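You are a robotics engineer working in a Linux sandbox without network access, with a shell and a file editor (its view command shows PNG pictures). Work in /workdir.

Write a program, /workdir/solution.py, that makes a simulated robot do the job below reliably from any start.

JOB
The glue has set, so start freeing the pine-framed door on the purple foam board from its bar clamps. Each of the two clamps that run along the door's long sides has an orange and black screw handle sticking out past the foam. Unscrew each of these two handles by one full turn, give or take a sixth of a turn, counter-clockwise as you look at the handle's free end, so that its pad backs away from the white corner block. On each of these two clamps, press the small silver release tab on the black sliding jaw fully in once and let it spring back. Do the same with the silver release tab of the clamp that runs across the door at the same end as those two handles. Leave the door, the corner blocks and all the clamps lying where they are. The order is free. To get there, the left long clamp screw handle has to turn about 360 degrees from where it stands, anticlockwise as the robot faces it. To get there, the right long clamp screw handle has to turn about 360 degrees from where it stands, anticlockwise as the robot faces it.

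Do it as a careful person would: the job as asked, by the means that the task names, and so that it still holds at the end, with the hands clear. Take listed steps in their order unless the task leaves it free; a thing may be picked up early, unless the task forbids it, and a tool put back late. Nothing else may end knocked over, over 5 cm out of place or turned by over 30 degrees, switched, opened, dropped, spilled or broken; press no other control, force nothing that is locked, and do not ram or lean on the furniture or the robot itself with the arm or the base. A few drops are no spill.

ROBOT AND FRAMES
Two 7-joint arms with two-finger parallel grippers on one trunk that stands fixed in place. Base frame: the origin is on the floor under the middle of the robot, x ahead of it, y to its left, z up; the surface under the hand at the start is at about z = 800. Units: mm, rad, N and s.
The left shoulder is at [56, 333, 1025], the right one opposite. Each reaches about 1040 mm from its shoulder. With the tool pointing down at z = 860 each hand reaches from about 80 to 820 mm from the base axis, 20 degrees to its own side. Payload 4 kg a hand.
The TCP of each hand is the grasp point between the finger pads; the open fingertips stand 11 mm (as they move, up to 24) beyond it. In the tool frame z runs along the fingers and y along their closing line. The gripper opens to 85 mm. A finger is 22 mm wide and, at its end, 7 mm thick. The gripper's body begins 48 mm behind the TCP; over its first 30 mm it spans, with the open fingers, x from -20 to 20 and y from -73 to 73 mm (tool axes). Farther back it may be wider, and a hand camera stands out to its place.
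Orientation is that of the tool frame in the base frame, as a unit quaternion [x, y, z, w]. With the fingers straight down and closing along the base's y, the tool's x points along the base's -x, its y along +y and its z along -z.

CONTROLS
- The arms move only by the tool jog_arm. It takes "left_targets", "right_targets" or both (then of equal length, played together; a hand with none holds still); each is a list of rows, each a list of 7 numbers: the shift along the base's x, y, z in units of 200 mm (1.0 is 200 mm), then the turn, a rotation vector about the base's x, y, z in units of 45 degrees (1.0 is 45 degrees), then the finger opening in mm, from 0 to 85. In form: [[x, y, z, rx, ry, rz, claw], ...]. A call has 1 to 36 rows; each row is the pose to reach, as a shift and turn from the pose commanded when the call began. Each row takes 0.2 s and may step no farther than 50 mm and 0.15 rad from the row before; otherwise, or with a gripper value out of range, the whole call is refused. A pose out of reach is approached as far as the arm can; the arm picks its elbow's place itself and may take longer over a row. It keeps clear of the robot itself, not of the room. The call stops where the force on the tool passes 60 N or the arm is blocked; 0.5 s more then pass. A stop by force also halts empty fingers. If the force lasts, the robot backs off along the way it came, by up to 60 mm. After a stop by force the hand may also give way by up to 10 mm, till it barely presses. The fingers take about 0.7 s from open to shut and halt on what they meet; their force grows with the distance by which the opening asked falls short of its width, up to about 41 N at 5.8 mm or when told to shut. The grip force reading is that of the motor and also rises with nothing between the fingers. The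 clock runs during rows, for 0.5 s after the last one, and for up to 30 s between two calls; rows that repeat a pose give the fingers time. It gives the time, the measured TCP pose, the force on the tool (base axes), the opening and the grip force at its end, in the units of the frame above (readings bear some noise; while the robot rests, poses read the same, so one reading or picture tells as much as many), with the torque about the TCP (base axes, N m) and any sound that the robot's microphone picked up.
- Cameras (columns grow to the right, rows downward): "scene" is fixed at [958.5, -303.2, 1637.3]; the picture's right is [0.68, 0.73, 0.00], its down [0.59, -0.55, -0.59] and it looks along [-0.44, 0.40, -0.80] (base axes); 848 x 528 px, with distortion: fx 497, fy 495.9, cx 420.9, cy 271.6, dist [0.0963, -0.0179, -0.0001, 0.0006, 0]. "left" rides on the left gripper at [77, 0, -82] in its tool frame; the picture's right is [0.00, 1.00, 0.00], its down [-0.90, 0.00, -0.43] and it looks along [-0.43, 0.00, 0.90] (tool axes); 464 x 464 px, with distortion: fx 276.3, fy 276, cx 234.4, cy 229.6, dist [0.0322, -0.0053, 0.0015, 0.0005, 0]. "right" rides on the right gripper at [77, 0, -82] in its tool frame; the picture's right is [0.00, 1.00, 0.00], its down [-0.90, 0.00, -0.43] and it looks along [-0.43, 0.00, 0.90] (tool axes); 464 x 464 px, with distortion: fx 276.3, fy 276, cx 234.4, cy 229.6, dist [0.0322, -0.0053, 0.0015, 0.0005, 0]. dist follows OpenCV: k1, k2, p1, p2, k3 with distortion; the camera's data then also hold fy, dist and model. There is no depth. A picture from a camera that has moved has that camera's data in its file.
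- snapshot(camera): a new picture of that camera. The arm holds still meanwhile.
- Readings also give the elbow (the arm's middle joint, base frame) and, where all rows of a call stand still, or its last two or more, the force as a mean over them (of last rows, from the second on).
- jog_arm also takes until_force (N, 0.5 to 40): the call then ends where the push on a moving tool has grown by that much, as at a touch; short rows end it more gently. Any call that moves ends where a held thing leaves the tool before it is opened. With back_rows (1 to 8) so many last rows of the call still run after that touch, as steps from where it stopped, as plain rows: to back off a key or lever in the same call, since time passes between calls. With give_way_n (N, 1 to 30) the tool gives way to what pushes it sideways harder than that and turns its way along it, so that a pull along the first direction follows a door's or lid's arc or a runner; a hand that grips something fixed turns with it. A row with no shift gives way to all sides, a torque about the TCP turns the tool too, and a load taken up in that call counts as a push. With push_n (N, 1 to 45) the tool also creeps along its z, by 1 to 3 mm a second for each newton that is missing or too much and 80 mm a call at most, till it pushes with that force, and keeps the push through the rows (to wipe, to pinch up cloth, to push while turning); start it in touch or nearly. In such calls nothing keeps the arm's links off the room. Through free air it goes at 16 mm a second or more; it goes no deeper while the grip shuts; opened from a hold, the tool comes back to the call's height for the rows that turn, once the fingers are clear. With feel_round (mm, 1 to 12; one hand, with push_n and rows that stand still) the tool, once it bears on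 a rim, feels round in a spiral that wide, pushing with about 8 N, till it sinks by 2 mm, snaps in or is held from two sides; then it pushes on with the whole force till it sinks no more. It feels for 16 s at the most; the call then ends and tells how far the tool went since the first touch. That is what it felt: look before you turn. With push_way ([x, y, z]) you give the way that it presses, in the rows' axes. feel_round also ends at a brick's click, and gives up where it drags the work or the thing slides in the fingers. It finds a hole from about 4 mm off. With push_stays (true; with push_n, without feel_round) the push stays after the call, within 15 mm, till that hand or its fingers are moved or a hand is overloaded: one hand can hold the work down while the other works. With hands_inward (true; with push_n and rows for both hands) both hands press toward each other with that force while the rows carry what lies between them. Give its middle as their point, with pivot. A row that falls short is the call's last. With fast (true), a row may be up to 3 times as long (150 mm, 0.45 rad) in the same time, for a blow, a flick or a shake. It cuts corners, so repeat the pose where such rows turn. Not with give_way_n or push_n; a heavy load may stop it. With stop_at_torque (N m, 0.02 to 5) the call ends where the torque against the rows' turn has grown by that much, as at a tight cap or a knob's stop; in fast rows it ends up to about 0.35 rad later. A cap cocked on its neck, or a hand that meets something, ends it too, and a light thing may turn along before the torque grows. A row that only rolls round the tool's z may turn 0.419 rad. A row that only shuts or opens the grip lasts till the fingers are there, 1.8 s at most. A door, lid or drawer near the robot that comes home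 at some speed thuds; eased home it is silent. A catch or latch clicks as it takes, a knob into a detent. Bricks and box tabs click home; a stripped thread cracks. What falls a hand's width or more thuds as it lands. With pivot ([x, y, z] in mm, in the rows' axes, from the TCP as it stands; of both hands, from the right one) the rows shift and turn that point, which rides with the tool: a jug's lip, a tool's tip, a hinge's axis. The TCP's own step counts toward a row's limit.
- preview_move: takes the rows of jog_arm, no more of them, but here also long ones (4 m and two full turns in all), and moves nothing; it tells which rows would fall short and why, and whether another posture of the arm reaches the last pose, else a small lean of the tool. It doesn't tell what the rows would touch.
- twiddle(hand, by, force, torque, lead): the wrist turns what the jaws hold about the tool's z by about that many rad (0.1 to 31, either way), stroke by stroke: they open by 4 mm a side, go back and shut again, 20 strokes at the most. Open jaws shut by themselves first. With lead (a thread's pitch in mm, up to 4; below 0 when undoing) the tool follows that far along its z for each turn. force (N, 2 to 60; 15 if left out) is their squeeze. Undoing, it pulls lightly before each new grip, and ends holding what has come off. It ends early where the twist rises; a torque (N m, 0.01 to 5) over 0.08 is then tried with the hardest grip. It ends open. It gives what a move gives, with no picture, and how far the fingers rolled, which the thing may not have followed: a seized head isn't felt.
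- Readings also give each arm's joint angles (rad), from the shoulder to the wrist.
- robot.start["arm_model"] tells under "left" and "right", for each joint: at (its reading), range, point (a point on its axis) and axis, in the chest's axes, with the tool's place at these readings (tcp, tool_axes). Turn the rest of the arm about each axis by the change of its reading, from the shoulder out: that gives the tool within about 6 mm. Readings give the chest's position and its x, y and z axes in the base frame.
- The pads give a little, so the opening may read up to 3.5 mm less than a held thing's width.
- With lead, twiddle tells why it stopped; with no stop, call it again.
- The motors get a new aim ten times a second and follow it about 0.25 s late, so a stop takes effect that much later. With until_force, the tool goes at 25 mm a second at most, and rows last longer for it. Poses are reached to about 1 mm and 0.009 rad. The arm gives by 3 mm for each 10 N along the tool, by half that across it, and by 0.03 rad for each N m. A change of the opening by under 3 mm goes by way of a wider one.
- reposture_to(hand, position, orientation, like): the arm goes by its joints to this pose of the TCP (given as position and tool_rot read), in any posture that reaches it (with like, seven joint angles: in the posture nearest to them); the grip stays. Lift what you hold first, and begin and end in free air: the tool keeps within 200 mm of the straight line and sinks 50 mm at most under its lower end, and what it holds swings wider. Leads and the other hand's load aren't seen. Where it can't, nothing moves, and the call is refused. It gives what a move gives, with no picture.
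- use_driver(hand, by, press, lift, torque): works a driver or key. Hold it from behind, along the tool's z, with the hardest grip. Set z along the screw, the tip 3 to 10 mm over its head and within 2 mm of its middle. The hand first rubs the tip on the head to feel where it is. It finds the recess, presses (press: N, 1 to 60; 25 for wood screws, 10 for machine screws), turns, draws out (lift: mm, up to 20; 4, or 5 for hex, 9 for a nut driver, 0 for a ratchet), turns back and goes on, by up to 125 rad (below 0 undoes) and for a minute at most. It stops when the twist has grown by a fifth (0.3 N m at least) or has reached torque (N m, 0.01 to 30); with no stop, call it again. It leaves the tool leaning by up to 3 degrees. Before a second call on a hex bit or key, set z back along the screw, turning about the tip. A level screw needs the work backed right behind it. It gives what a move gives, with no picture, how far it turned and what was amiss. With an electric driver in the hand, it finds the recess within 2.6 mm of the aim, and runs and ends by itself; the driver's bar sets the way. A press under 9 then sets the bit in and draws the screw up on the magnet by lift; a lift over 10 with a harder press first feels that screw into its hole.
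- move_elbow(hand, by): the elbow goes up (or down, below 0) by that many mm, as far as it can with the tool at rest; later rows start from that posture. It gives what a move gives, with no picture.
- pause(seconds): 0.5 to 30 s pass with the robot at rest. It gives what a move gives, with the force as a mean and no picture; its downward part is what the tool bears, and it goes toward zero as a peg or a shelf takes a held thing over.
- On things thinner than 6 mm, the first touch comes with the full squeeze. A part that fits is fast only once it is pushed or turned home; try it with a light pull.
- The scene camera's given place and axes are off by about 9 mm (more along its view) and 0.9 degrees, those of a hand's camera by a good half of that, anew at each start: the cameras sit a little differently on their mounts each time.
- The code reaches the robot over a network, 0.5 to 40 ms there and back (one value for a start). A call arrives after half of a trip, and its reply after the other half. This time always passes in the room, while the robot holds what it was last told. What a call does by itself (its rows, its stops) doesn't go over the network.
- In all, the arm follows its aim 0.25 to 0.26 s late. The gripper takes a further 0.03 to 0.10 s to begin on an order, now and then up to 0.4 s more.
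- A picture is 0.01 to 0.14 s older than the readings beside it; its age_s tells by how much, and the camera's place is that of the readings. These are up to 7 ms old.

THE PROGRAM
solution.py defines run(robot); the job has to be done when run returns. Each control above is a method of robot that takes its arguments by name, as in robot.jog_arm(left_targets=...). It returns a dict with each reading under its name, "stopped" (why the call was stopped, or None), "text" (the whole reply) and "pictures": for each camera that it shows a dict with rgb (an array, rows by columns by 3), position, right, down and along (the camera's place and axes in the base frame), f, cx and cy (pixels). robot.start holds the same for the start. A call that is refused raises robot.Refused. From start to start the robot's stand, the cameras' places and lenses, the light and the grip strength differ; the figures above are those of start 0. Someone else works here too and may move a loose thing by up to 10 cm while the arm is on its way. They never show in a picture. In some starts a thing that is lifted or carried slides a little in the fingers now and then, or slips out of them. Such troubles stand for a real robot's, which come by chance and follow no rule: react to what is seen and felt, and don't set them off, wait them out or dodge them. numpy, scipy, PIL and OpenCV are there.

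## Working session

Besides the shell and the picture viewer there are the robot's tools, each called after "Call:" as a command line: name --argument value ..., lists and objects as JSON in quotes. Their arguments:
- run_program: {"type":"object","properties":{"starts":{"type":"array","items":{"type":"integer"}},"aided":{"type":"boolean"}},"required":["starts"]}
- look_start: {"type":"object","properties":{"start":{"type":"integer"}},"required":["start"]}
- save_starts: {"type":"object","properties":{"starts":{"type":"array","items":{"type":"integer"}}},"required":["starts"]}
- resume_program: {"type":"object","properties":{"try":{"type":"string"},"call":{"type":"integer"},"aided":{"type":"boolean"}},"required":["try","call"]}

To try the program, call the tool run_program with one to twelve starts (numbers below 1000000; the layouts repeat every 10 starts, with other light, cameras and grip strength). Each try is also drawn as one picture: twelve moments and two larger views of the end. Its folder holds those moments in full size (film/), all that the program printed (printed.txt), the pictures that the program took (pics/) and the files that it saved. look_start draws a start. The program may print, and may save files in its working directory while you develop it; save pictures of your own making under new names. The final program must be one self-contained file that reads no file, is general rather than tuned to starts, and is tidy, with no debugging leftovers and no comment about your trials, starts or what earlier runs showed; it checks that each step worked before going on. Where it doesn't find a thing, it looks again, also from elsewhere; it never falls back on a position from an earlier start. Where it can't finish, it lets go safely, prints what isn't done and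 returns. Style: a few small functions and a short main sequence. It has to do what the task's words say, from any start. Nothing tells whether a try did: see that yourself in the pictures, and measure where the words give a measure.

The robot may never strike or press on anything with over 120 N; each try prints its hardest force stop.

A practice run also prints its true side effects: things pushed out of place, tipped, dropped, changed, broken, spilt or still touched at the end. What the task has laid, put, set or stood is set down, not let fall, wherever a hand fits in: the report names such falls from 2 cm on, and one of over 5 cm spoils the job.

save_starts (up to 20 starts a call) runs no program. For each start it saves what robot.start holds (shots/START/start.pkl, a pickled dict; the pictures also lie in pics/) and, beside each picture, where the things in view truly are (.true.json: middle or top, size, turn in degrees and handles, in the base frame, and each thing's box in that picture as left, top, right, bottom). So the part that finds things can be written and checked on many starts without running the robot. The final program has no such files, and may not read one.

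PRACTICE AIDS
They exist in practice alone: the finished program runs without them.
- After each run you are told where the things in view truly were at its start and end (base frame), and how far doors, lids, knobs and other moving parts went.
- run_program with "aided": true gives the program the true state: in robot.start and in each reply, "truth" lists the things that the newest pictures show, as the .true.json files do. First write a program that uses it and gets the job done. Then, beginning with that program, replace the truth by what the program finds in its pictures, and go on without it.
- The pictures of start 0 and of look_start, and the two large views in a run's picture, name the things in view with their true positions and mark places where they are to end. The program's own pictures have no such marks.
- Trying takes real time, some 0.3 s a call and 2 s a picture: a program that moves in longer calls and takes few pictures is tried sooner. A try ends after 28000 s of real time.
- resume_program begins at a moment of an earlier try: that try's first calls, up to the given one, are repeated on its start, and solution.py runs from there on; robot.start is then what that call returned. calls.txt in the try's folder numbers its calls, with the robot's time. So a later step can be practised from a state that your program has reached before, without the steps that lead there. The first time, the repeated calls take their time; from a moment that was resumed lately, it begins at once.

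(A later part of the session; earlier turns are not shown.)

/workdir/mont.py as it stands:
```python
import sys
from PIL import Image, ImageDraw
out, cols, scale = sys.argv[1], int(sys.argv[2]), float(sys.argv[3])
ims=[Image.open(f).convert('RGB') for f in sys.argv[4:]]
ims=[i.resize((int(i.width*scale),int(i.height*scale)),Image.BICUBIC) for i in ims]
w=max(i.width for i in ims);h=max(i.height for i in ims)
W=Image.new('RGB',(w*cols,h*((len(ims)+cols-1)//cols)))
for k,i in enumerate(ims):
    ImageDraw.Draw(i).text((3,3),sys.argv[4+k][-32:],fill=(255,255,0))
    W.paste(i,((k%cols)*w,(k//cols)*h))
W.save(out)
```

```bash
cd /workdir && cat -n main.py
```

```text
     1	"""Start freeing a glued door from its bar clamps.
     2	
     3	Each long clamp's release tab is pinched against its jaw and its screw is undone by one
     4	turn; the tab of the cross clamp at the same end is pushed in. Units: mm, N and degrees.
     5	"""
     6	import itertools
     7	from collections import namedtuple
     8	from dataclasses import dataclass
     9	from functools import partial
    10	
    11	import cv2
    12	import numpy as np
    13	from scipy.optimize import least_squares
    14	from scipy.spatial.transform import Rotation
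    15	
    16	AHEAD, LEFT, UP = np.eye(3)
    17	BENCH_Z = 800.0                         # rough heights, for a first look only
    18	CLAMP_Z = BENCH_Z + 50.0
    19	CAMERA_AT = np.array([77.0, 0.0, -82.0])
    20	CAMERA_TURN = Rotation.from_matrix(np.array([[0, 1, 0], [-0.903, 0, -0.43], [-0.43, 0, 0.903]]).T)
    21	SHUT_TIP, OPEN_TIP = 24.5, 22.5         # fingertips beyond the TCP: shut, and at CLEAR_GAP
    22	FINGER_WIDTH = 22.0
    23	CLEAR_GAP = 50.0                        # an opening that passes over a handle or a jaw
    24	
    25	# A handle: radius along its screw, from the middle of the orange collar toward the pad.
    26	PROFILE = np.array([(-86.5, 8.0), (-83, 11.8), (-79, 13.3), (-70, 13.6), (-50, 13.2), (-40, 12.3),
    27	                    (-30, 10.0), (-20, 8.7), (-10, 10.3), (-9.9, 11.6), (9.9, 11.6)])
    28	GRIP_AT, STRIPE_HALF_ANGLE = -62.0, 32.0
    29	# A sliding jaw from the middle of its body: along the bar toward the pad, then toward the screw.
    30	JAW_EDGE = np.array([(-0.5, 55), (-7, 16.5), (-15, 16.5), (-19.2, 13.5), (-19.2, -16.5), (-20, -33),
    31	                     (-16.5, -33), (-14, -21)])
    32	TAB_EDGE = np.array([(-12.8, 19), (-17, 33.7), (-12.2, 35), (-10, 27)])
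    33	JAW_FROM_COLLAR = (20.0, 66.0)
    34	TAB_REACH, TAB_OUT, TAB_IN, JAW_BACK = 33.5, -17.5, -9.8, 20.2
    35	TAB_TOP, JAW_TOP = 8.0, 10.0            # above the screw's axis
    36	TAB_FORCE = 13.0                        # a little more than the tab's spring takes
    37	STROKE = 60.0
    38	
    39	ORANGE, DARK, SOLID = range(3)
    40	HANDLE_SCORE, JAW_SCORE = 0.07, 0.15    # the least match that counts as found
    41	
    42	Handle = namedtuple("Handle", "collar yaw score")
    43	Jaw = namedtuple("Jaw", "middle along inward score")
    44	
    45	
    46	class NotDone(Exception):
    47	    """A step did not work; it may after a new look."""
    48	
    49	
    50	class Stuck(NotDone):
    51	    """A part does not move as it should, and must not be tried again."""
    52	
    53	
    54	@dataclass
    55	class Clamp:
    56	    """What is known of a clamp, and how far its screw has been undone."""
    57	    handle: Handle
    58	    jaw: Jaw = None
    59	    stripe: float = None
    60	    undone: float = 0.0
    61	
    62	
    63	def unit(vector):
    64	    return np.asarray(vector, float) / np.linalg.norm(vector)
    65	
    66	
    67	def heading(yaw):
    68	    return np.array([np.cos(np.radians(yaw)), np.sin(np.radians(yaw)), 0.0])
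    69	
    70	
    71	def turn_about(axis, angle):
    72	    return Rotation.from_rotvec(np.radians(angle) * np.asarray(axis))
    73	
    74	
    75	def frame(z, y):
    76	    """The orientation with this z axis whose y axis is nearest to y."""
    77	    z = unit(z)
    78	    y = unit(y - z * (y @ z))
    79	    return Rotation.from_matrix(np.column_stack([np.cross(y, z), y, z]))
    80	
    81	
    82	# ---------------------------------------------------------------- seeing
    83	
    84	class View:
    85	    """A picture with its camera's geometry and maps of how orange and how dark it is."""
    86	
    87	    def __init__(self, picture, mount=np.zeros(6)):
    88	        self.rgb = np.ascontiguousarray(picture["rgb"])
    89	        self.lens = np.array([[picture["f"], 0, picture["cx"]],
    90	                              [0, picture.get("fy", picture["f"]), picture["cy"]], [0, 0, 1.0]])
    91	        self.dist = np.array(picture.get("dist", np.zeros(5)), float)
    92	        self.given = (np.array(picture["position"], float),
    93	                      np.column_stack([picture["right"], picture["down"], picture["along"]]))
    94	        self.remount(mount)
    95	        red, green, blue = cv2.split(cv2.GaussianBlur(self.rgb.astype(np.float32), (0, 0), 0.7))
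    96	        total = red + green + blue
    97	        orange = np.clip((red - 1.15 * np.maximum(green, blue)) / (total + 15) / 0.2, 0, 1)
    98	        dark = np.clip(np.log(np.percentile(total, 70) / (total + 10)) / 1.5, -0.2, 1)
    99	        self.maps = cv2.merge([orange, dark, np.maximum(0.7 * orange, dark)])
   100	
   101	    def remount(self, mount):
   102	        """Correct the camera's given pose by a turn and a shift in its own axes."""
   103	        place, axes = self.given
   104	        self.place = place + axes @ mount[3:6]
   105	        self.axes = axes @ Rotation.from_rotvec(mount[:3]).as_matrix()
   106	
   107	    def rays(self, pixels):
   108	        """Pixels as directions in the camera's axes."""
   109	        flat = cv2.undistortPoints(pixels.reshape(-1, 1, 2), self.lens, self.dist).reshape(-1, 2)
   110	        return np.column_stack([flat, np.ones(len(flat))])
   111	
   112	    def on_level(self, rays, height):
   113	        ways = rays @ self.axes.T
   114	        return self.place[:2] + ways[:, :2] * (height - self.place[2]) / ways[:, 2:]
   115	
   116	    def sample(self, points):
   117	        """The maps' values at a grid of points in the base frame; zero out of view."""
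   118	        x, y, z = np.moveaxis((points - self.place) @ self.axes, -1, 0)
   119	        x, y = x / np.maximum(z, 1), y / np.maximum(z, 1)
   120	        r2 = np.minimum(x * x + y * y, 2.0)
   121	        k1, k2, p1, p2, k3 = self.dist
   122	        swell = 1 + r2 * (k1 + r2 * (k2 + r2 * k3))
   123	        u = (x * swell + 2 * p1 * x * y + p2 * (r2 + 2 * x * x)) * self.lens[0, 0] + self.lens[0, 2]
   124	        v = (y * swell + 2 * p2 * x * y + p1 * (r2 + 2 * y * y)) * self.lens[1, 1] + self.lens[1, 2]
   125	        return cv2.remap(self.maps, *np.clip([u, v], -9, 9999).astype(np.float32), cv2.INTER_LINEAR)
   126	
   127	
   128	def shared_specks(views):
   129	    """For each pair of views, the rays to the specks of the bench that both show."""
   130	    sift, even = cv2.SIFT_create(2500, contrastThreshold=0.02), cv2.createCLAHE(2.0, (4, 4))
   131	    found = [(view, *sift.detectAndCompute(even.apply(cv2.cvtColor(view.rgb, cv2.COLOR_RGB2GRAY)), None))
   132	             for view in views]
   133	    found = [entry for entry in found if len(entry[1]) > 20]
   134	    for (one, keys, marks), (other, other_keys, other_marks) in itertools.combinations(found, 2):
   135	        pixels = np.array([(keys[best.queryIdx].pt, other_keys[best.trainIdx].pt)
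   136	                           for best, second in cv2.BFMatcher().knnMatch(marks, other_marks, k=2)
   137	                           if best.distance < 0.8 * second.distance])
   138	        if len(pixels):
   139	            rays, other_rays = one.rays(pixels[:, 0] - 0.25), other.rays(pixels[:, 1] - 0.25)
   140	            apart = np.linalg.norm(one.on_level(rays, BENCH_Z) - other.on_level(other_rays, BENCH_Z), axis=1)
   141	            keep = (apart < 50) & (np.linalg.norm(pixels[:, 0] - pixels[:, 1], axis=1) > 3)
   142	            yield one, rays[keep], other, other_rays[keep]
   143	
   144	
   145	def fit_mount(views):
   146	    """How a hand camera sits on its mount: the correction that makes its views of the bench agree."""
   147	    pairs = list(shared_specks(views))
   148	
   149	    def misfit(guess):
   150	        for view in views:
   151	            view.remount(guess)
   152	        gaps = [(one.on_level(rays, guess[6]) - other.on_level(other_rays, guess[6])).ravel()
   153	                for one, rays, other, other_rays in pairs]
   154	        return np.concatenate(gaps + [guess[:3] * 50, guess[3:6] * 0.1])
   155	
   156	    guess = np.append(np.zeros(6), BENCH_Z)
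   157	    for scale in (6.0, 2.0, 0.7):
   158	        guess = least_squares(misfit, guess, loss="cauchy", f_scale=scale, x_scale=[0.01] * 3 + [3] * 4).x
   159	    agreeing = (np.linalg.norm(misfit(guess)[:-6].reshape(-1, 2), axis=1) < 1.5).sum()
   160	    if agreeing < 100:
   161	        raise NotDone("the hand camera's views do not agree")
   162	    return guess[:6]
   163	
   164	
   165	def edge_band(outlines, depth, mirror=1):
   166	    """Points on both sides of some outlines, weighted up on their left and down on their right."""
   167	    points, weights = [], []
   168	    for start, end in itertools.chain(*map(itertools.pairwise, outlines)):
   169	        line = np.linspace(start, end, int(4 * np.linalg.norm(end - start)) + 1)
   170	        inward = unit([start[1] - end[1], end[0] - start[0]])
   171	        for offset in np.linspace(-depth, depth, 20):
   172	            points.append((line + offset * inward) * (1, mirror))
   173	            weights.append(np.full(len(line), np.sign(offset)))
   174	    weights = np.concatenate(weights)
   175	    return np.vstack(points), 2 * weights / len(weights)
   176	
   177	
   178	def handle_shape(depth):
   179	    collar = np.array([(-1, -1), (1, -1), (1, 1), (-1, 1), (-1, -1)]) * PROFILE[-1]
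   180	    whole = np.vstack([PROFILE[::-1], PROFILE * (1, -1)])
   181	    return [(ORANGE, *edge_band([collar], depth)), (SOLID, *edge_band([whole], depth))]
   182	
   183	
   184	def level_grid(centre, count, step):
   185	    ticks = np.arange(-count, count + 1) * step
   186	    return centre + np.stack(np.meshgrid(ticks, ticks, [0], indexing="ij"), -1)[:, :, 0]
   187	
   188	
   189	def match(view, shape, centre, span, yaws, step):
   190	    """Yield (place, yaw, score) of a shape on the level of centre and within span of it, best first."""
   191	    half = int(max(np.linalg.norm(points, axis=1).max() for _, points, _ in shape) / step) + 1
   192	    count = int(span / step)
   193	    maps = cv2.split(view.sample(level_grid(centre, count + half, step)))
   194	    bins = (np.arange(-half, half + 2) - 0.5) * step
   195	    scores = np.ones((len(yaws), 2 * count + 1, 2 * count + 1), np.float32)
   196	    for score, yaw in zip(scores, yaws):
   197	        for channel, points, weights in shape:
   198	            x, y = turn_about(UP, yaw).as_matrix()[:2, :2] @ points.T
   199	            kernel = np.histogram2d(x, y, bins, weights=weights)[0].astype(np.float32)
   200	            score *= np.maximum(cv2.matchTemplate(maps[channel], kernel, cv2.TM_CCORR), 0)
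   201	    apart = int(40 / step)
   202	    while True:
   203	        which, row, column = np.unravel_index(scores.argmax(), scores.shape)
   204	        yield centre + step * np.array([row - count, column - count, 0]), yaws[which], scores[which, row, column]
   205	        scores[:, max(row - apart, 0):row + apart, max(column - apart, 0):column + apart] = 0
   206	
   207	
   208	def spot_handles(view, centre, span, yaws):
   209	    """The rough places of all handles in a view, best first."""
   210	    found = itertools.starmap(Handle, match(view, handle_shape(7), centre, span, yaws, 2.5))
   211	    return list(itertools.takewhile(lambda handle: handle.score > HANDLE_SCORE, found))
   212	
   213	
   214	def fit_handle(view, near):
   215	    """The exact place of a handle that lies near the given one."""
   216	    handle = Handle(*next(match(view, handle_shape(2.5), near.collar, 14, near.yaw + np.arange(-9, 9.1), 0.5)))
   217	    if handle.score < HANDLE_SCORE:
   218	        raise NotDone("the handle is not in view")
   219	    return handle
   220	
   221	
   222	def fit_jaw(view, handle):
   223	    """The sliding jaw that carries a handle, on whichever side of it the bar runs."""
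   224	    axis, jaws = heading(handle.yaw), []
   225	    for side in (1, -1):
   226	        guess = (handle.collar + JAW_FROM_COLLAR[0] * axis - side * JAW_FROM_COLLAR[1] * np.cross(UP, axis)
   227	                 + JAW_TOP * UP)
   228	        shape = [(DARK, *edge_band([JAW_EDGE, TAB_EDGE], 2.5, side))]
   229	        top, yaw, score = next(match(view, shape, guess, 16, handle.yaw + np.arange(-8, 8.1), 0.5))
   230	        jaws.append(Jaw(top - JAW_TOP * UP, heading(yaw), side * np.cross(UP, heading(yaw)), score))
   231	    jaw = max(jaws, key=lambda each: each.score)
   232	    if jaw.score < JAW_SCORE:
   233	        raise NotDone("the sliding jaw is not in view")
   234	    return jaw
   235	
   236	
   237	def axis_height(views, handle):
   238	    """The height at which the views' sightings of a handle's axis meet."""
   239	    across = np.cross(UP, heading(handle.yaw))
   240	    rows, sides = [], []
   241	    for view in views:
   242	        grid = level_grid(fit_handle(view, handle).collar, 40, 0.5)
   243	        point = grid[view.sample(grid)[..., ORANGE] > 0.5].mean(axis=0)
   244	        slope = (point - view.place) @ across / (point - view.place)[2]
   245	        rows.append([1, -slope])
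   246	        sides.append(point @ across - slope * point[2])
   247	    return np.linalg.lstsq(np.array(rows), np.array(sides), rcond=None)[0][1]
   248	
   249	
   250	def stripe_angle(view, handle):
   251	    """How far, in the undoing sense, the handle's two opposite orange stripes stand from upright (0 to 180)."""
   252	    axis = heading(handle.yaw)
   253	    across = np.cross(UP, axis)
   254	    sight = view.place - handle.collar
   255	    aside = np.arange(-74, 75, 2.0)
   256	    angles = np.degrees(np.arctan2(sight @ across, sight @ UP)) + aside
   257	    outward = np.outer(np.cos(np.radians(angles)), UP) + np.outer(np.sin(np.radians(angles)), across)
   258	    skin = np.array([handle.collar + s * axis + np.interp(s, *PROFILE.T) * outward for s in range(-76, -46, 2)])
   259	    seen = view.sample(skin)[..., ORANGE].mean(axis=0)
   260	    tries = np.arange(180.0)
   261	    off_stripe = np.abs((angles - tries[:, None] + 90) % 180 - 90)
   262	    expected = np.clip((STRIPE_HALF_ANGLE - off_stripe) / 10 + 0.5, 0, 1)
   263	    return tries[((expected - seen) ** 2 @ np.cos(np.radians(aside))).argmin()]
   264	
   265	
   266	# ---------------------------------------------------------------- moving
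   267	
   268	class Arm:
   269	    """One arm with its hand and camera. A pose is the TCP's place and the tool's orientation."""
   270	
   271	    def __init__(self, robot, name):
   272	        self.robot, self.name, self.side = robot, name, 1 if name == "left" else -1
   273	        self.claw, self.mount, self.clicks = 85.0, None, 0
   274	        model = robot.start["arm_model"][name]
   275	        _, shoulder, _, elbow, _, wrist, _ = np.array(model["point"])
   276	        self.shoulder = robot.start["chest position"] + shoulder @ robot.start["chest axes"]
   277	        self.span = np.linalg.norm(elbow - shoulder) + np.linalg.norm(wrist - elbow)
< truncated lines 279-321 >
... < within:
   321	                return
   322	        if np.linalg.norm(place - self.place) > within + 2:
   323	            raise NotDone("the hand fell short of its aim")
   324	
   325	    def lower_to(self, place, turn):
   326	        """Come down gently from above, stopping at any touch."""
   327	        self.go(place + 45 * UP, turn, within=2)
   328	        self.go(place, turn, within=1, step=5, until_force=6)
   329	
   330	    def grip(self, claw):
   331	        self.follow([(self.place, self.turn)], [claw])
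   332	
   333	    def rise(self):
   334	        self.line(self.place + 80 * UP, self.turn, step=20)
   335	
   336	    def let_go(self):
   337	        """Open a hand that holds something, and lift it clear."""
   338	        if self.opening > 5 and self.claw < CLEAR_GAP:
   339	            self.grip(CLEAR_GAP)
   340	        self.rise()
   341	
   342	    def park(self):
   343	        """Wait high up at the arm's own side, the camera outward and the wrist in the middle of its range."""
   344	        turn = frame(turn_about(LEFT, -10).apply(-UP), -LEFT)
   345	        self.note(self.robot.reposture_to(hand=self.name, position=[420.0, self.side * 480.0, CLAMP_Z + 200],
   346	                                          orientation=turn.as_quat().tolist(),
   347	                                          like=[-0.4, 0.3, 0.0, 1.6, 0.0, 1.1, 0.0]))
   348	
   349	    def snapshot(self):
   350	        picture = self.robot.snapshot(camera=self.name)["pictures"][self.name]
   351	        return View(picture) if self.mount is None else View(picture, self.mount)
   352	
   353	    def look(self, target, distance, slant=np.zeros(3), spin=0.0):
   354	        """A view of target from above, slanted by a rotation vector as far as the arm reaches."""
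   355	        for share, pitch in [(1, 0), (2 / 3, 0), (1 / 3, 0), (0, 0), (0, 15), (0, 30)]:
   356	            tilt = Rotation.from_rotvec(np.radians(share * slant - pitch * LEFT))
   357	            camera = tilt * frame(-UP, -heading(spin))
   358	            turn = camera * CAMERA_TURN.inv()
   359	            place = target - camera.apply([0, 0, distance]) - turn.apply(CAMERA_AT)
   360	            if self.reaches(place, turn):
   361	                self.claw = 85.0
   362	                self.go(place, turn)
   363	                return self.snapshot()
   364	        raise NotDone("it cannot be looked at from nearby")
   365	
   366	
   367	# ---------------------------------------------------------------- finding
   368	
   369	def best_pair(handles):
   370	    """The two best-matching handles that lie side by side, the left one first; or None."""
   371	    def side_by_side(left, right):
   372	        axis, gap = heading((left.yaw + right.yaw) / 2), left.collar - right.collar
   373	        return abs(left.yaw - right.yaw) <= 25 and abs(gap @ axis) < 100 and 150 < gap @ np.cross(UP, axis) < 700
   374	
   375	    pairs = [pair for pair in itertools.permutations(handles, 2) if side_by_side(*pair)]
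   376	    return max(pairs, key=lambda pair: pair[0].score * pair[1].score, default=None)
   377	
   378	
   379	def overviews(robot, arms):
   380	    """Views of the bench: the scene camera's first, then the hand cameras' from several places."""
   381	    yield View(robot.snapshot(camera="scene")["pictures"]["scene"])
   382	    for (ahead, aside), arm in itertools.product([(650, 150), (650, 380), (830, 150), (480, 150)], arms):
   383	        view = arm.look(np.array([ahead, arm.side * aside, CLAMP_Z]), 330)
   384	        arm.park()
   385	        yield view
   386	
   387	
   388	def find_long_handles(robot, arms):
   389	    """The rough places of the two handles whose free ends point at the robot."""
   390	    handles = []
   391	    for view in overviews(robot, arms):
   392	        handles += spot_handles(view, np.array([700.0, 0.0, CLAMP_Z]), 600, np.arange(-40, 41, 10))
   393	        if pair := best_pair(handles):
   394	            return pair
   395	    raise NotDone("the handles of the long clamps are nowhere in view")
   396	
   397	
   398	def find_cross_handle(arms, clamps):
   399	    """The rough place of the crosswise handle at one of the near corners, with the arm on that side."""
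   400	    for (distance, slant), (arm, clamp) in itertools.product([(260, 0), (330, 20)], zip(arms, clamps)):
   401	        axis = heading(clamp.handle.yaw)
   402	        corner = clamp.handle.collar + 130 * (axis + arm.side * np.cross(UP, axis))
   403	        view = arm.look(corner, distance, -slant * LEFT)
   404	        handles = spot_handles(view, corner, 130, clamp.handle.yaw - arm.side * 90 + np.arange(-30, 31, 10))
   405	        if handles:
   406	            return arm, handles[0]
   407	        arm.park()
   408	    raise NotDone("the handle of the cross clamp is nowhere in view")
   409	
   410	
   411	def spot_again(arm, near):
   412	    """Look for a handle where it was last seen, then from higher up."""
   413	    for distance in (260, 340):
   414	        view = arm.look(near.collar, distance)
   415	        handles = spot_handles(view, near.collar, distance / 2, near.yaw + np.arange(-30, 31, 10))
   416	        if handles:
   417	            return view, handles[0]
   418	    raise NotDone("the handle is not where it was seen")
   419	
   420	
   421	def measure(arm, clamp):
   422	    """Fix a clamp's handle and jaw from close by; the first time, calibrate the arm's camera too."""
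   423	    view, handle = spot_again(arm, clamp.handle)
   424	    axis = heading(handle.yaw)
   425	    views = [view] + [arm.look(handle.collar, 230, slant * axis) for slant in (28, -28)]
   426	    if arm.mount is None:
   427	        spun = [arm.look(handle.collar - 70 * axis, 240, -15 * LEFT, spin) for spin in (70, -70)]
   428	        arm.mount = fit_mount(views + spun)
   429	    height = axis_height(views, handle)
   430	    if abs(height - CLAMP_Z) > 40:
   431	        raise NotDone("the views of the handle do not agree")
   432	    handle = fit_handle(view, handle._replace(collar=np.append(handle.collar[:2], height)))
   433	    jaw = fit_jaw(view, handle)
   434	    view = arm.look(jaw.middle - 15 * jaw.along + 20 * jaw.inward, 185)
   435	    clamp.handle, clamp.jaw = handle, fit_jaw(view, handle)
   436	
   437	
   438	# ---------------------------------------------------------------- the steps
   439	
   440	def pitched(pitch, toward):
   441	    """The downward direction, tilted by pitch toward a level one."""
   442	    return np.sin(np.radians(pitch)) * toward - np.cos(np.radians(pitch)) * UP
   443	
   444	
   445	def pinch_tab(arm, clamp):
   446	    """Squeeze the tab against the jaw's own arm, so that the jaw does not slide on its bar."""
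   447	    jaw = clamp.jaw
   448	    between = jaw.middle + TAB_REACH * jaw.inward + (TAB_OUT + JAW_BACK) / 2 * jaw.along
   449	
   450	    def pose(pitch):
   451	        down = pitched(pitch, jaw.along)
   452	        return between + (7 - OPEN_TIP) * down, frame(down, jaw.along)
   453	
   454	    place, turn = pose(arm.least_pitch(lambda pitch: [pose(pitch)], 0))
   455	    slack, tight = JAW_BACK - TAB_OUT, JAW_BACK - TAB_IN
   456	
   457	    def work_fingers(claws):
   458	        """The hand shifts with the fingers, a row ahead of them, so that the far one stays put."""
   459	        shifts = [(slack - np.clip(claw, tight, slack)) / 2 for claw in claws[1:] + claws[-1:]]
   460	        arm.follow([(place + shift * jaw.along, turn) for shift in shifts], claws)
   461	
   462	    arm.claw = CLEAR_GAP
   463	    arm.lower_to(place, turn)
   464	    work_fingers([slack + 7, slack + 2, slack - 2, tight + 1, tight - 3, tight - 6])
   465	    pressed = abs(arm.opening - tight) < 2.5 and arm.squeeze > 15
   466	    print("DBG pinch", arm.opening, arm.squeeze, arm.force, arm.clicks, arm.place - place)
   467	    work_fingers([tight - 2, tight + 1.5, slack - 3])
   468	    sprung = arm.squeeze > 2
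   469	    print("DBG ease", arm.opening, arm.squeeze, arm.force, arm.clicks, arm.place - place)
   470	    work_fingers([slack + 1, slack + 5, CLEAR_GAP])
   471	    if not pressed:
   472	        raise NotDone("the fingers did not close on the tab")
   473	    if not sprung:
   474	        raise Stuck("the tab did not spring back")
   475	    arm.rise()
   476	
   477	
   478	def push_tab(arm, clamp):
   479	    """Push the tab in with the side of the shut fingers, where no finger fits behind the jaw."""
   480	    jaw = clamp.jaw
   481	    beside = jaw.middle + TAB_REACH * jaw.inward + (TAB_OUT - 5 - FINGER_WIDTH / 2) * jaw.along + TAB_TOP * UP
   482	
   483	    def pose(pitch):
   484	        down = pitched(pitch, jaw.inward)
   485	        return beside + (12 - SHUT_TIP) * down, frame(down, jaw.inward)
   486	
   487	    place, turn = pose(arm.least_pitch(lambda pitch: [pose(pitch)], 0))
   488	
   489	    def past_stop():
   490	        return (arm.place - place) @ jaw.along - (5 + TAB_IN - TAB_OUT)
   491	
   492	    def push():
   493	        return -arm.force @ jaw.along
   494	
   495	    arm.claw = 0.0
   496	    arm.lower_to(place, turn)
   497	    clicks = arm.clicks
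   498	    for _ in range(12):
   499	        if push() > TAB_FORCE or past_stop() > 6:
   500	            break
   501	        arm.line(arm.place + np.clip(-past_stop(), 2, 14) * jaw.along, arm.turn, step=1.5, until_force=TAB_FORCE)
   502	        print("DBG push", past_stop(), arm.force, arm.clicks, arm.stopped, arm.place - place)
   503	    pressed = arm.clicks > clicks and push() > 0.75 * TAB_FORCE and past_stop() > -2
   504	    sprung = False
   505	    for _ in range(12):
   506	        if push() < 2:
   507	            break
   508	        arm.line(arm.place - 4 * jaw.along, arm.turn, step=2)
   509	        sprung |= push() > 2 and past_stop() < 0
   510	        print("DBG back", past_stop(), arm.force, arm.clicks)
   511	    arm.go(place, turn, within=2, step=3)
   512	    if not pressed:
   513	        raise NotDone("the tab did not click home")
   514	    if not sprung:
   515	        raise Stuck("the tab did not spring back")
   516	    arm.rise()
   517	
   518	
   519	def swing(arm, pose, start, end):
   520	    """Carry the hand round the screw's axis from one lean to another."""
   521	    arm.follow([pose(lean) for lean in np.linspace(start, end, int(abs(end - start) / 7) + 2)[1:]], until_force=25)
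   522	    if arm.stopped:
   523	        raise NotDone("the hand met something while it swung")
   524	
   525	
   526	def stroke(arm, pose, start, end):
   527	    """Take the handle at one lean, turn it to another, let go and come upright again."""
   528	    swing(arm, pose, 0, start)
   529	    arm.grip(0.0)
   530	    if abs(arm.opening - 2 * np.interp(GRIP_AT, *PROFILE.T)) > 5:
   531	        raise NotDone("the fingers did not close on the handle")
   532	    print("DBG grip", arm.opening, arm.force, end=" ")
   533	    swing(arm, pose, start, end)
   534	    print(arm.force)
   535	    arm.grip(CLEAR_GAP)
   536	    swing(arm, pose, end, 0)
   537	
   538	
   539	def track_turn(arm, clamp, stroke_made):
   540	    """Add to the clamp's count how far its stripes have come round since the last look."""
   541	    view = arm.snapshot()
   542	    handle = fit_handle(view, clamp.handle)
   543	    stripe = stripe_angle(view, handle)
   544	    if clamp.stripe is not None:
   545	        clamp.undone += (stripe - clamp.stripe - stroke_made / 2 + 90) % 180 - 90 + stroke_made / 2
   546	    clamp.stripe = stripe
   547	    print("DBG undone", clamp.undone, stripe, handle.collar - clamp.handle.collar, handle.yaw, round(handle.score, 2))
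   548	
   549	
   550	def unscrew(arm, clamp):
   551	    """Undo the screw by one turn, in strokes that lean away from the clamp's bar."""
   552	    clamp.handle = fit_handle(arm.look(clamp.handle.collar - 25 * clamp.jaw.along, 200), clamp.handle)
   553	    axis = heading(clamp.handle.yaw)
   554	    across = np.cross(UP, axis)
   555	    leans = sorted(np.sign(clamp.jaw.inward @ across) * np.array([-10, STROKE - 10]))
   556	
   557	    def pose_at(lean, pitch):
   558	        turn = turn_about(-axis, lean) * frame(pitched(pitch, axis), -across)
   559	        return clamp.handle.collar + GRIP_AT * axis - turn.apply([0, 0, 10]), turn
   560	
   561	    pose = partial(pose_at, pitch=arm.least_pitch(lambda pitch: [pose_at(lean, pitch) for lean in leans], 18))
   562	    arm.claw = CLEAR_GAP
   563	    arm.lower_to(*pose(0))
   564	    track_turn(arm, clamp, STROKE)
   565	    idle = 0
   566	    while abs(360 - clamp.undone) > 12:
   567	        before, amount = clamp.undone, np.clip(360 - clamp.undone, -STROKE, STROKE)
   568	        start = leans[0] if amount > 0 else leans[1]
   569	        stroke(arm, pose, start, start + amount)
   570	        track_turn(arm, clamp, amount)
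   571	        idle += (clamp.undone - before) / amount < 0.3
   572	        if idle > 3:
   573	            raise Stuck(f"the handle does not follow the hand beyond {clamp.undone:.0f} degrees")
   574	    arm.rise()
   575	
   576	
   577	def attempt(step, arm, clamp):
   578	    """Do a step; where it fails, let go, measure the clamp anew and try again. Tells whether it worked."""
   579	    for _ in range(3):
   580	        try:
   581	            if clamp.jaw is None:
   582	                measure(arm, clamp)
   583	                print("DBG", arm.name, clamp.handle, clamp.jaw)
   584	            step(arm, clamp)
   585	            return True
   586	        except (NotDone, arm.robot.Refused) as trouble:
   587	            print(f"{arm.name} hand, {step.__name__.replace('_', ' ')}: {trouble}")
   588	            arm.let_go()
   589	            clamp.jaw = None
   590	            if isinstance(trouble, Stuck):
   591	                break
   592	    return False
   593	
   594	
   595	def run(robot):
   596	    np.set_printoptions(precision=1, suppress=True)  # DBG
   597	    arms = [Arm(robot, "left"), Arm(robot, "right")]
   598	    done = dict.fromkeys(["left tab", "left handle", "right tab", "right handle", "cross tab"], False)
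   599	    try:
   600	        for arm in arms:
   601	            arm.park()
   602	        clamps = [Clamp(handle) for handle in find_long_handles(robot, arms)]
   603	        for arm, clamp in zip(arms, clamps):
   604	            done[arm.name + " tab"] = attempt(pinch_tab, arm, clamp)
   605	            done[arm.name + " handle"] = attempt(unscrew, arm, clamp)
   606	            arm.park()
   607	        arm, handle = find_cross_handle(arms[::-1], clamps[::-1])
   608	        done["cross tab"] = attempt(push_tab, arm, Clamp(handle))
   609	        arm.park()
   610	    except (NotDone, robot.Refused) as trouble:
   611	        print("Stopped:", trouble)
   612	    missing = [part for part in done if not done[part]]
   613	    print("Not done: " + ", ".join(missing) if missing else "Both handles are undone and all three tabs pressed.")
```

```bash
cd /workdir && cat runs/006_start2/printed.txt && ls runs runs/006_start2
```

```text
DBG left Handle(collar=array([686.5, 180. , 853.9]), yaw=np.float64(-3.0), score=np.float32(0.17846853)) Jaw(middle=array([701.4, 241.9, 853.9]), along=array([1., 0., 0.]), inward=array([-0., -1., -0.]), score=np.float32(0.4672392))
DBG pinch 29.0 21.2 [ 2.1 -1.2 -0.8] 1 [ 4.1 -0.6 -0.4]
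DBG ease 36.1 5.8 [1.  0.8 1.4] 1 [2.  0.9 0.1]
DBG undone 0.0 155.0 [ 0.  -0.5  0. ] -3.0 0.28
DBG grip 26.8 [ 1.  -0.8  0.3] [-0.7  0.8  2.1]
DBG undone 55.0 30.0 [ 0.  -0.5  0. ] -3.0 0.3
DBG grip 26.4 [-0.3 -0.6  0.6] [-1.5  1.2 -1.7]
DBG undone 106.0 81.0 [ 1. -1.  0.] -4.0 0.31
DBG grip 26.3 [ 0.1 -0.4 -0.6] [-1.6  1.7  1.4]
DBG undone 177.0 152.0 [ 1.5 -1.   0. ] -3.0 0.31
DBG grip 26.5 [ 0.1 -0.2 -0.1] [-0.8 -0.6  0.5]
DBG undone 233.0 28.0 [ 0.5 -2.   0. ] -3.0 0.33
DBG grip 26.5 [-0.6  0.3  0.6] [ 0.3  0.  -2. ]
DBG undone 288.0 83.0 [ 0.5 -1.   0. ] -3.0 0.32
DBG grip 26.5 [-0.2 -0.6  0.2] [-1.1  1.2 -1.7]
DBG undone 355.0 150.0 [ 1.  -1.5  0. ] -3.0 0.32
DBG right Handle(collar=array([ 691., -130.,  854.]), yaw=np.float64(-4.0), score=np.float32(0.22479905)) Jaw(middle=array([ 711.8, -202.7,  854. ]), along=array([1., 0., 0.]), inward=array([-0.,  1.,  0.]), score=np.float32(0.4359997))
DBG pinch 29.2 22.3 [0.  0.1 2.2] 1 [ 4.2  0.4 -0.2]
DBG ease 36.3 5.0 [-1.1  0.5  1.6] 1 [ 0.8 -0.3 -0.6]
DBG undone 0.0 12.0 [-0.5  0.   0. ] -4.0 0.37
DBG grip 26.8 [-1.2 -0.5 -1.1] [0.  0.5 0.1]
DBG undone 55.0 67.0 [-0.5 -1.5  0. ] -4.0 0.38
DBG grip 26.3 [ 0.5 -0.1 -0.1] [-1.9 -0.9  0.9]
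DBG undone 128.0 140.0 [-0.5 -1.5  0. ] -4.0 0.36
DBG grip 26.6 [-2.1 -1.7 -0.9] [-3.   0.1  0.6]
DBG undone 182.0 14.0 [ 0.5 -1.5  0. ] -4.0 0.39
DBG grip 26.2 [-0.1 -0.8  0.3] [1.  0.7 0.5]
DBG undone 234.0 66.0 [ 0.  -1.5  0. ] -4.0 0.37
DBG grip 26.4 [-0.7 -1.2  0.1] [-0.7 -0.5 -0.2]
DBG undone 309.0 141.0 [ 0.5 -1.   0. ] -4.0 0.35
DBG grip 26.4 [ 0.3 -1.8 -0.2] [ 0.8 -1.   0.3]
DBG undone 355.0 7.0 [ 1.  -1.5  0. ] -4.0 0.38
right hand, push tab: the handle is not in view
DBG right Handle(collar=array([ 836.6, -259.8,  834.1]), yaw=np.float64(90.0), score=np.float32(0.089943126)) Jaw(middle=array([ 768.6, -231.8,  834.1]), along=array([-0.,  1.,  0.]), inward=array([ 1.,  0., -0.]), score=np.float32(0.2362768))
DBG push -5.188709532736558 [-0.9 -5.2  0.2] 1 None [-0.3  7.5  0.9]
DBG push -1.9926873895235744 [-0.2 -7.1  0.4] 2 None [-0.1 10.7  0.8]
DBG push -0.9963301756546414 [-1.  -7.9 -0.1] 2 None [ 0.1 11.7  0.9]
DBG push 0.30521706869240717 [ 0.  -9.7  0.7] 2 None [ 0. 13.  1.]
DBG push 1.4050495333644317 [-0.5 -9.7  0.5] 2 None [ 0.  14.1  1.1]
DBG push 1.6032738317519701 [ -2.2 -11.5   0.2] 2 None [ 0.1 14.3  1.1]
DBG push 1.8032433707832656 [ -0.7 -13.    0.8] 2 None [ 0.1 14.5  1.1]
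DBG push 2.103197679330165 [ -2.7 -14.8   1. ] 2 None [ 0.1 14.8  1.1]
DBG back 2.201437208202073 [ -1.6 -11.8   1. ] 2
DBG back 0.9016352044987812 [-0.7 -7.8  0.6] 2
DBG back -1.1015506671014599 [-1.1 -6.5  0.7] 2
DBG back -4.294082329027015 [-0.1 -4.5 -0.8] 2
DBG back -5.892093400633478 [ 1.  -3.1 -0.3] 2
DBG back -6.700697759977245 [0.9 0.  0.4] 2
Both handles are undone and all three tabs pressed.
runs:
002_start0
003_start0
004_start0
005_start0
005_start1
005_start11
005_start2
005_start3
005_start4
005_start7
005_start9
006_start2

runs/006_start2:
calls.txt
film
film.png
pics
printed.txt
solution.py
```

```bash
cd /workdir && sed -n 266,325p main.py && cat runs/006_start2/calls.txt | head -60 && ls runs/006_start2/pics | head -60
```

```text
# ---------------------------------------------------------------- moving

class Arm:
    """One arm with its hand and camera. A pose is the TCP's place and the tool's orientation."""

    def __init__(self, robot, name):
        self.robot, self.name, self.side = robot, name, 1 if name == "left" else -1
        self.claw, self.mount, self.clicks = 85.0, None, 0
        model = robot.start["arm_model"][name]
        _, shoulder, _, elbow, _, wrist, _ = np.array(model["point"])
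        self.shoulder = robot.start["chest position"] + shoulder @ robot.start["chest axes"]
        self.span = np.linalg.norm(elbow - shoulder) + np.linalg.norm(wrist - elbow)
        self.hand_length = np.linalg.norm(model["tcp"] - wrist)
        self.note(robot.start)

    def note(self, reply):
        self.place = np.array(reply[self.name + "_position"], float)
        self.turn = Rotation.from_quat(reply[self.name + "_tool_rot"])
        self.force = np.array(reply[self.name + "_force"], float)
        self.opening, self.squeeze = reply[self.name + "_opening"], reply[self.name + "_grip_force"]
        self.clicks += str(reply.get("heard", "")).count("click")
        self.stopped = reply["stopped"]

    def reaches(self, place, turn):
        """Whether the pose leaves the elbow comfortably bent."""
        return np.linalg.norm(place - turn.apply([0, 0, self.hand_length]) - self.shoulder) < self.span - 40

    def least_pitch(self, poses_at, least):
        """The smallest forward pitch of the hand with which it reaches all of poses_at(pitch)."""
        for pitch in range(least, 41):
            if all(self.reaches(*pose) for pose in poses_at(pitch)):
                return pitch
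        raise NotDone("it is out of reach")

    def follow(self, poses, claws=None, **stops):
        """Run through the poses, one a row, and come to rest at the last."""
        claws = claws or [self.claw] * len(poses)
        rows = [[*(place - self.place) / 200, *(turn * self.turn.inv()).as_rotvec() / (np.pi / 4), claw]
                for (place, turn), claw in zip(poses, claws)]
        self.claw = claws[-1]
        self.note(self.robot.jog_arm(**{self.name + "_targets": np.array(rows + rows[-1:] * 2).tolist()}, **stops))

    def line(self, place, turn, step=40.0, **stops):
        shift, swing = place - self.place, (turn * self.turn.inv()).as_rotvec()
        count = min(int(max(np.linalg.norm(shift) / step, np.linalg.norm(swing) / 0.13)) + 1, 34)
        self.follow([(self.place + share * shift, Rotation.from_rotvec(share * swing) * self.turn)
                     for share in np.arange(1, count + 1) / count], **stops)

    def go(self, place, turn, within=8.0, **how):
        """Move straight to a pose, correct what is missing, and check that the hand got there."""
        for _ in range(3):
            self.line(place, turn, **how)
            if self.stopped:
                raise NotDone("the hand met something on its way")
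            if np.linalg.norm(place - self.place) < within:
                return
        if np.linalg.norm(place - self.place) > within + 2:
            raise NotDone("the hand fell short of its aim")

    def lower_to(self, place, turn):
1 6.6 s reposture_to
2 13.3 s reposture_to
3 13.3 s snapshot
4 16.4 s jog_arm
5 16.5 s snapshot
6 18.3 s jog_arm
7 18.3 s snapshot
8 20.9 s jog_arm
9 20.9 s snapshot
10 24.1 s jog_arm
11 24.1 s snapshot
12 29.1 s jog_arm
13 29.1 s snapshot
14 33.6 s jog_arm
15 33.6 s snapshot
16 37.3 s jog_arm
17 40.0 s jog_arm
18 41.2 s jog_arm
19 43.8 s jog_arm
20 45.5 s jog_arm
21 47.1 s jog_arm
22 49.0 s jog_arm
23 52.6 s jog_arm
24 52.6 s snapshot
25 54.1 s jog_arm
26 57.1 s jog_arm
27 58.2 s jog_arm
28 58.3 s snapshot
29 61.0 s jog_arm
30 62.5 s jog_arm
31 65.4 s jog_arm
32 67.0 s jog_arm
33 68.3 s jog_arm
34 68.3 s snapshot
35 71.1 s jog_arm
36 72.6 s jog_arm
37 75.3 s jog_arm
38 76.7 s jog_arm
39 78.0 s jog_arm
40 78.1 s snapshot
41 80.8 s jog_arm
42 82.3 s jog_arm
43 85.1 s jog_arm
44 86.6 s jog_arm
45 88.0 s jog_arm
46 88.0 s snapshot
47 90.7 s jog_arm
48 92.3 s jog_arm
49 95.0 s jog_arm
50 96.6 s jog_arm
51 97.9 s jog_arm
52 98.0 s snapshot
53 100.7 s jog_arm
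54 102.2 s jog_arm
55 105.0 s jog_arm
56 106.5 s jog_arm
57 107.9 s jog_arm
58 107.9 s snapshot
59 110.7 s jog_arm
60 112.2 s jog_arm
000_left.json
000_left.png
000_right.json
000_right.png
000_scene.json
000_scene.png
005_scene.json
005_scene.png
007_left.json
007_left.png
009_left.json
009_left.png
012_left.json
012_left.png
014_left.json
014_left.png
017_left.json
017_left.png
019_left.json
019_left.png
031_left.json
031_left.png
036_left.json
036_left.png
044_left.json
044_left.png
052_left.json
052_left.png
059_left.json
059_left.png
067_left.json
067_left.png
075_left.json
075_left.png
082_left.json
082_left.png
087_right.json
087_right.png
089_right.json
089_right.png
092_right.json
092_right.png
094_right.json
094_right.png
097_right.json
097_right.png
099_right.json
099_right.png
110_right.json
110_right.png
114_right.json
114_right.png
121_right.json
121_right.png
128_right.json
128_right.png
135_right.json
135_right.png
142_right.json
142_right.png
```

View /workdir/runs/006_start2/film.png

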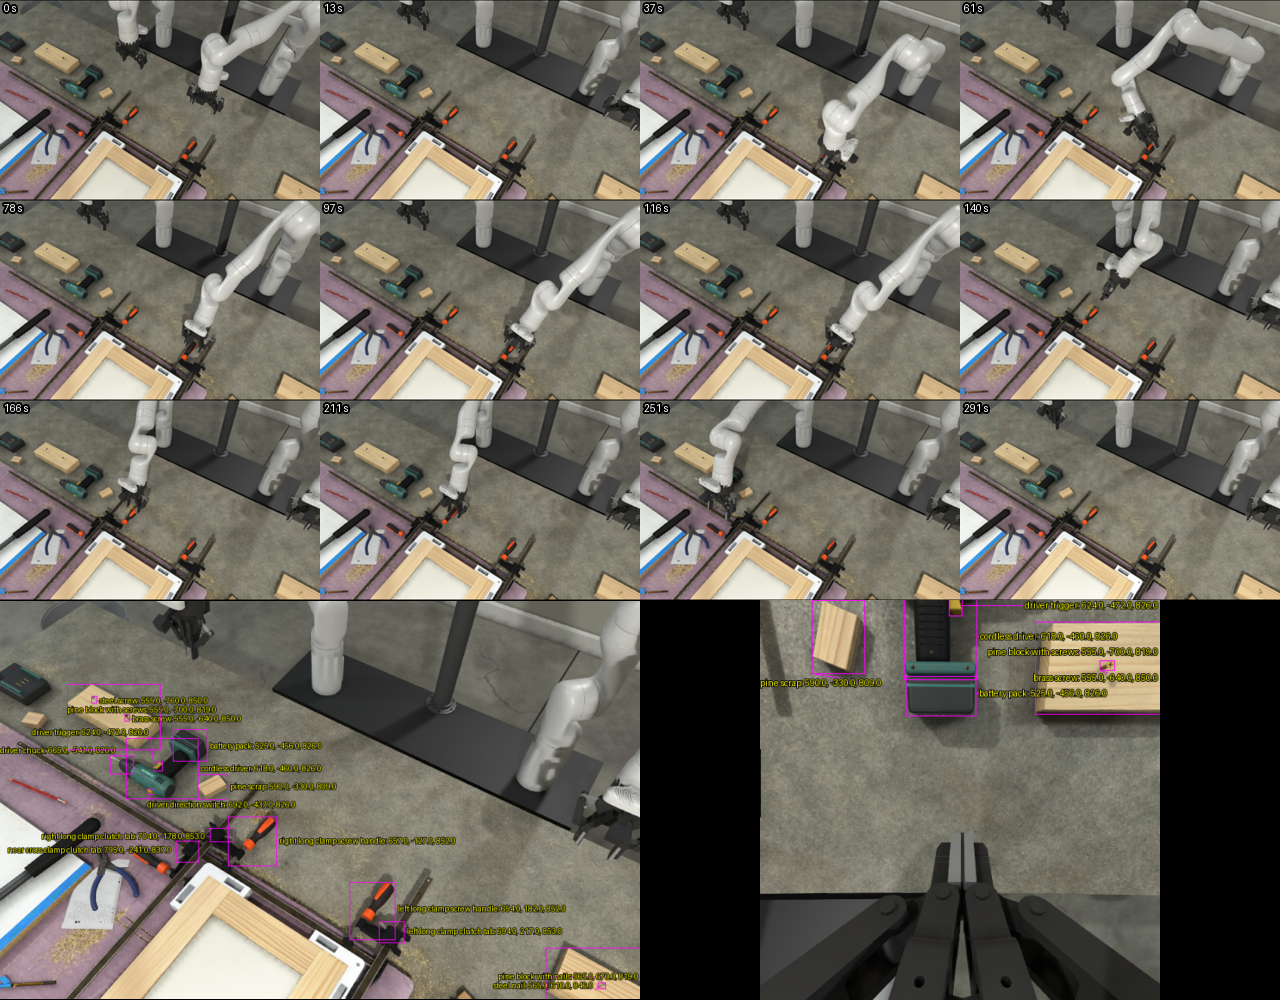

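```bash
cd /workdir && ls runs/006_start2/pics/*.png | tail -14 && python3 mont.py v/cross6.png 4 0.8 $(ls runs/006_start2/pics/*.png | tail -9) && cat t2.py
```

```text
runs/006_start2/pics/121_right.png
runs/006_start2/pics/128_right.png
runs/006_start2/pics/135_right.png
runs/006_start2/pics/142_right.png
runs/006_start2/pics/148_right.png
runs/006_start2/pics/155_right.png
runs/006_start2/pics/160_right.png
runs/006_start2/pics/162_right.png
runs/006_start2/pics/164_right.png
runs/006_start2/pics/166_right.png
runs/006_start2/pics/169_right.png
runs/006_start2/pics/172_right.png
runs/006_start2/pics/174_right.png
runs/006_start2/pics/176_right.png
import pickle, time, sys, glob
from main import *
import vis
np.set_printoptions(precision=1, suppress=True)
def off(s): return np.array({0:(0,0,0),1:(50,-50,0),2:(0,-50,0)}[(s%10)%3])
import main; main.HANDLE_SCORE=0.005; main.JAW_SCORE=0
for s in range(20 if len(sys.argv)>1 else 0):
    d=pickle.load(open(f'shots/{s}/start.pkl','rb'))
    H=spot_handles(View(d['pictures']['scene']),np.array([700,0,850.]),600,np.arange(-40,41,10))
    print(s,[round(float(h.score),2) for h in H[:3]],[(h.collar-off(s))[:2].round().astype(int).tolist() for h in H[2:3]],end='; ')
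print()
M=pickle.load(open('M.pkl','rb'))
for (s,h),m in M.items():
    V=[View(vis.load(f),m[:6]) for f in sorted(glob.glob(f'runs/005_start{s}/pics/*_{h}.png'))]
    def do(top,side,jv,c,yaws):
        H=spot_handles(top,c+off(s),120,yaws)
        a=H[0]; z=axis_height([top,side],a)
        a=fit_handle(top,a._replace(collar=np.r_[a.collar[:2],z]))
        j0=fit_jaw(top,a); j=fit_jaw(jv,a)
        print(s,h[0],[round(float(x.score),2) for x in H[:2]],a.collar-off(s),a.yaw,round(float(a.score),2),'|',j0.middle[:2]-off(s)[:2],j.middle[:2]-off(s)[:2],round(np.degrees(np.arctan2(*j.along[1::-1]))),round(float(j.score),2),stripe_angle(top,a),stripe_angle(side,a))
    t=time.time()
    do(V[5],V[4],V[6],np.array([670,230 if h=='left' else -80,850.]),np.arange(-40,41,10))
    if h=='right': do(V[7],V[9],V[7],np.array([810,-210,850.]),np.arange(60,121,10))
print(time.time()-t)
```

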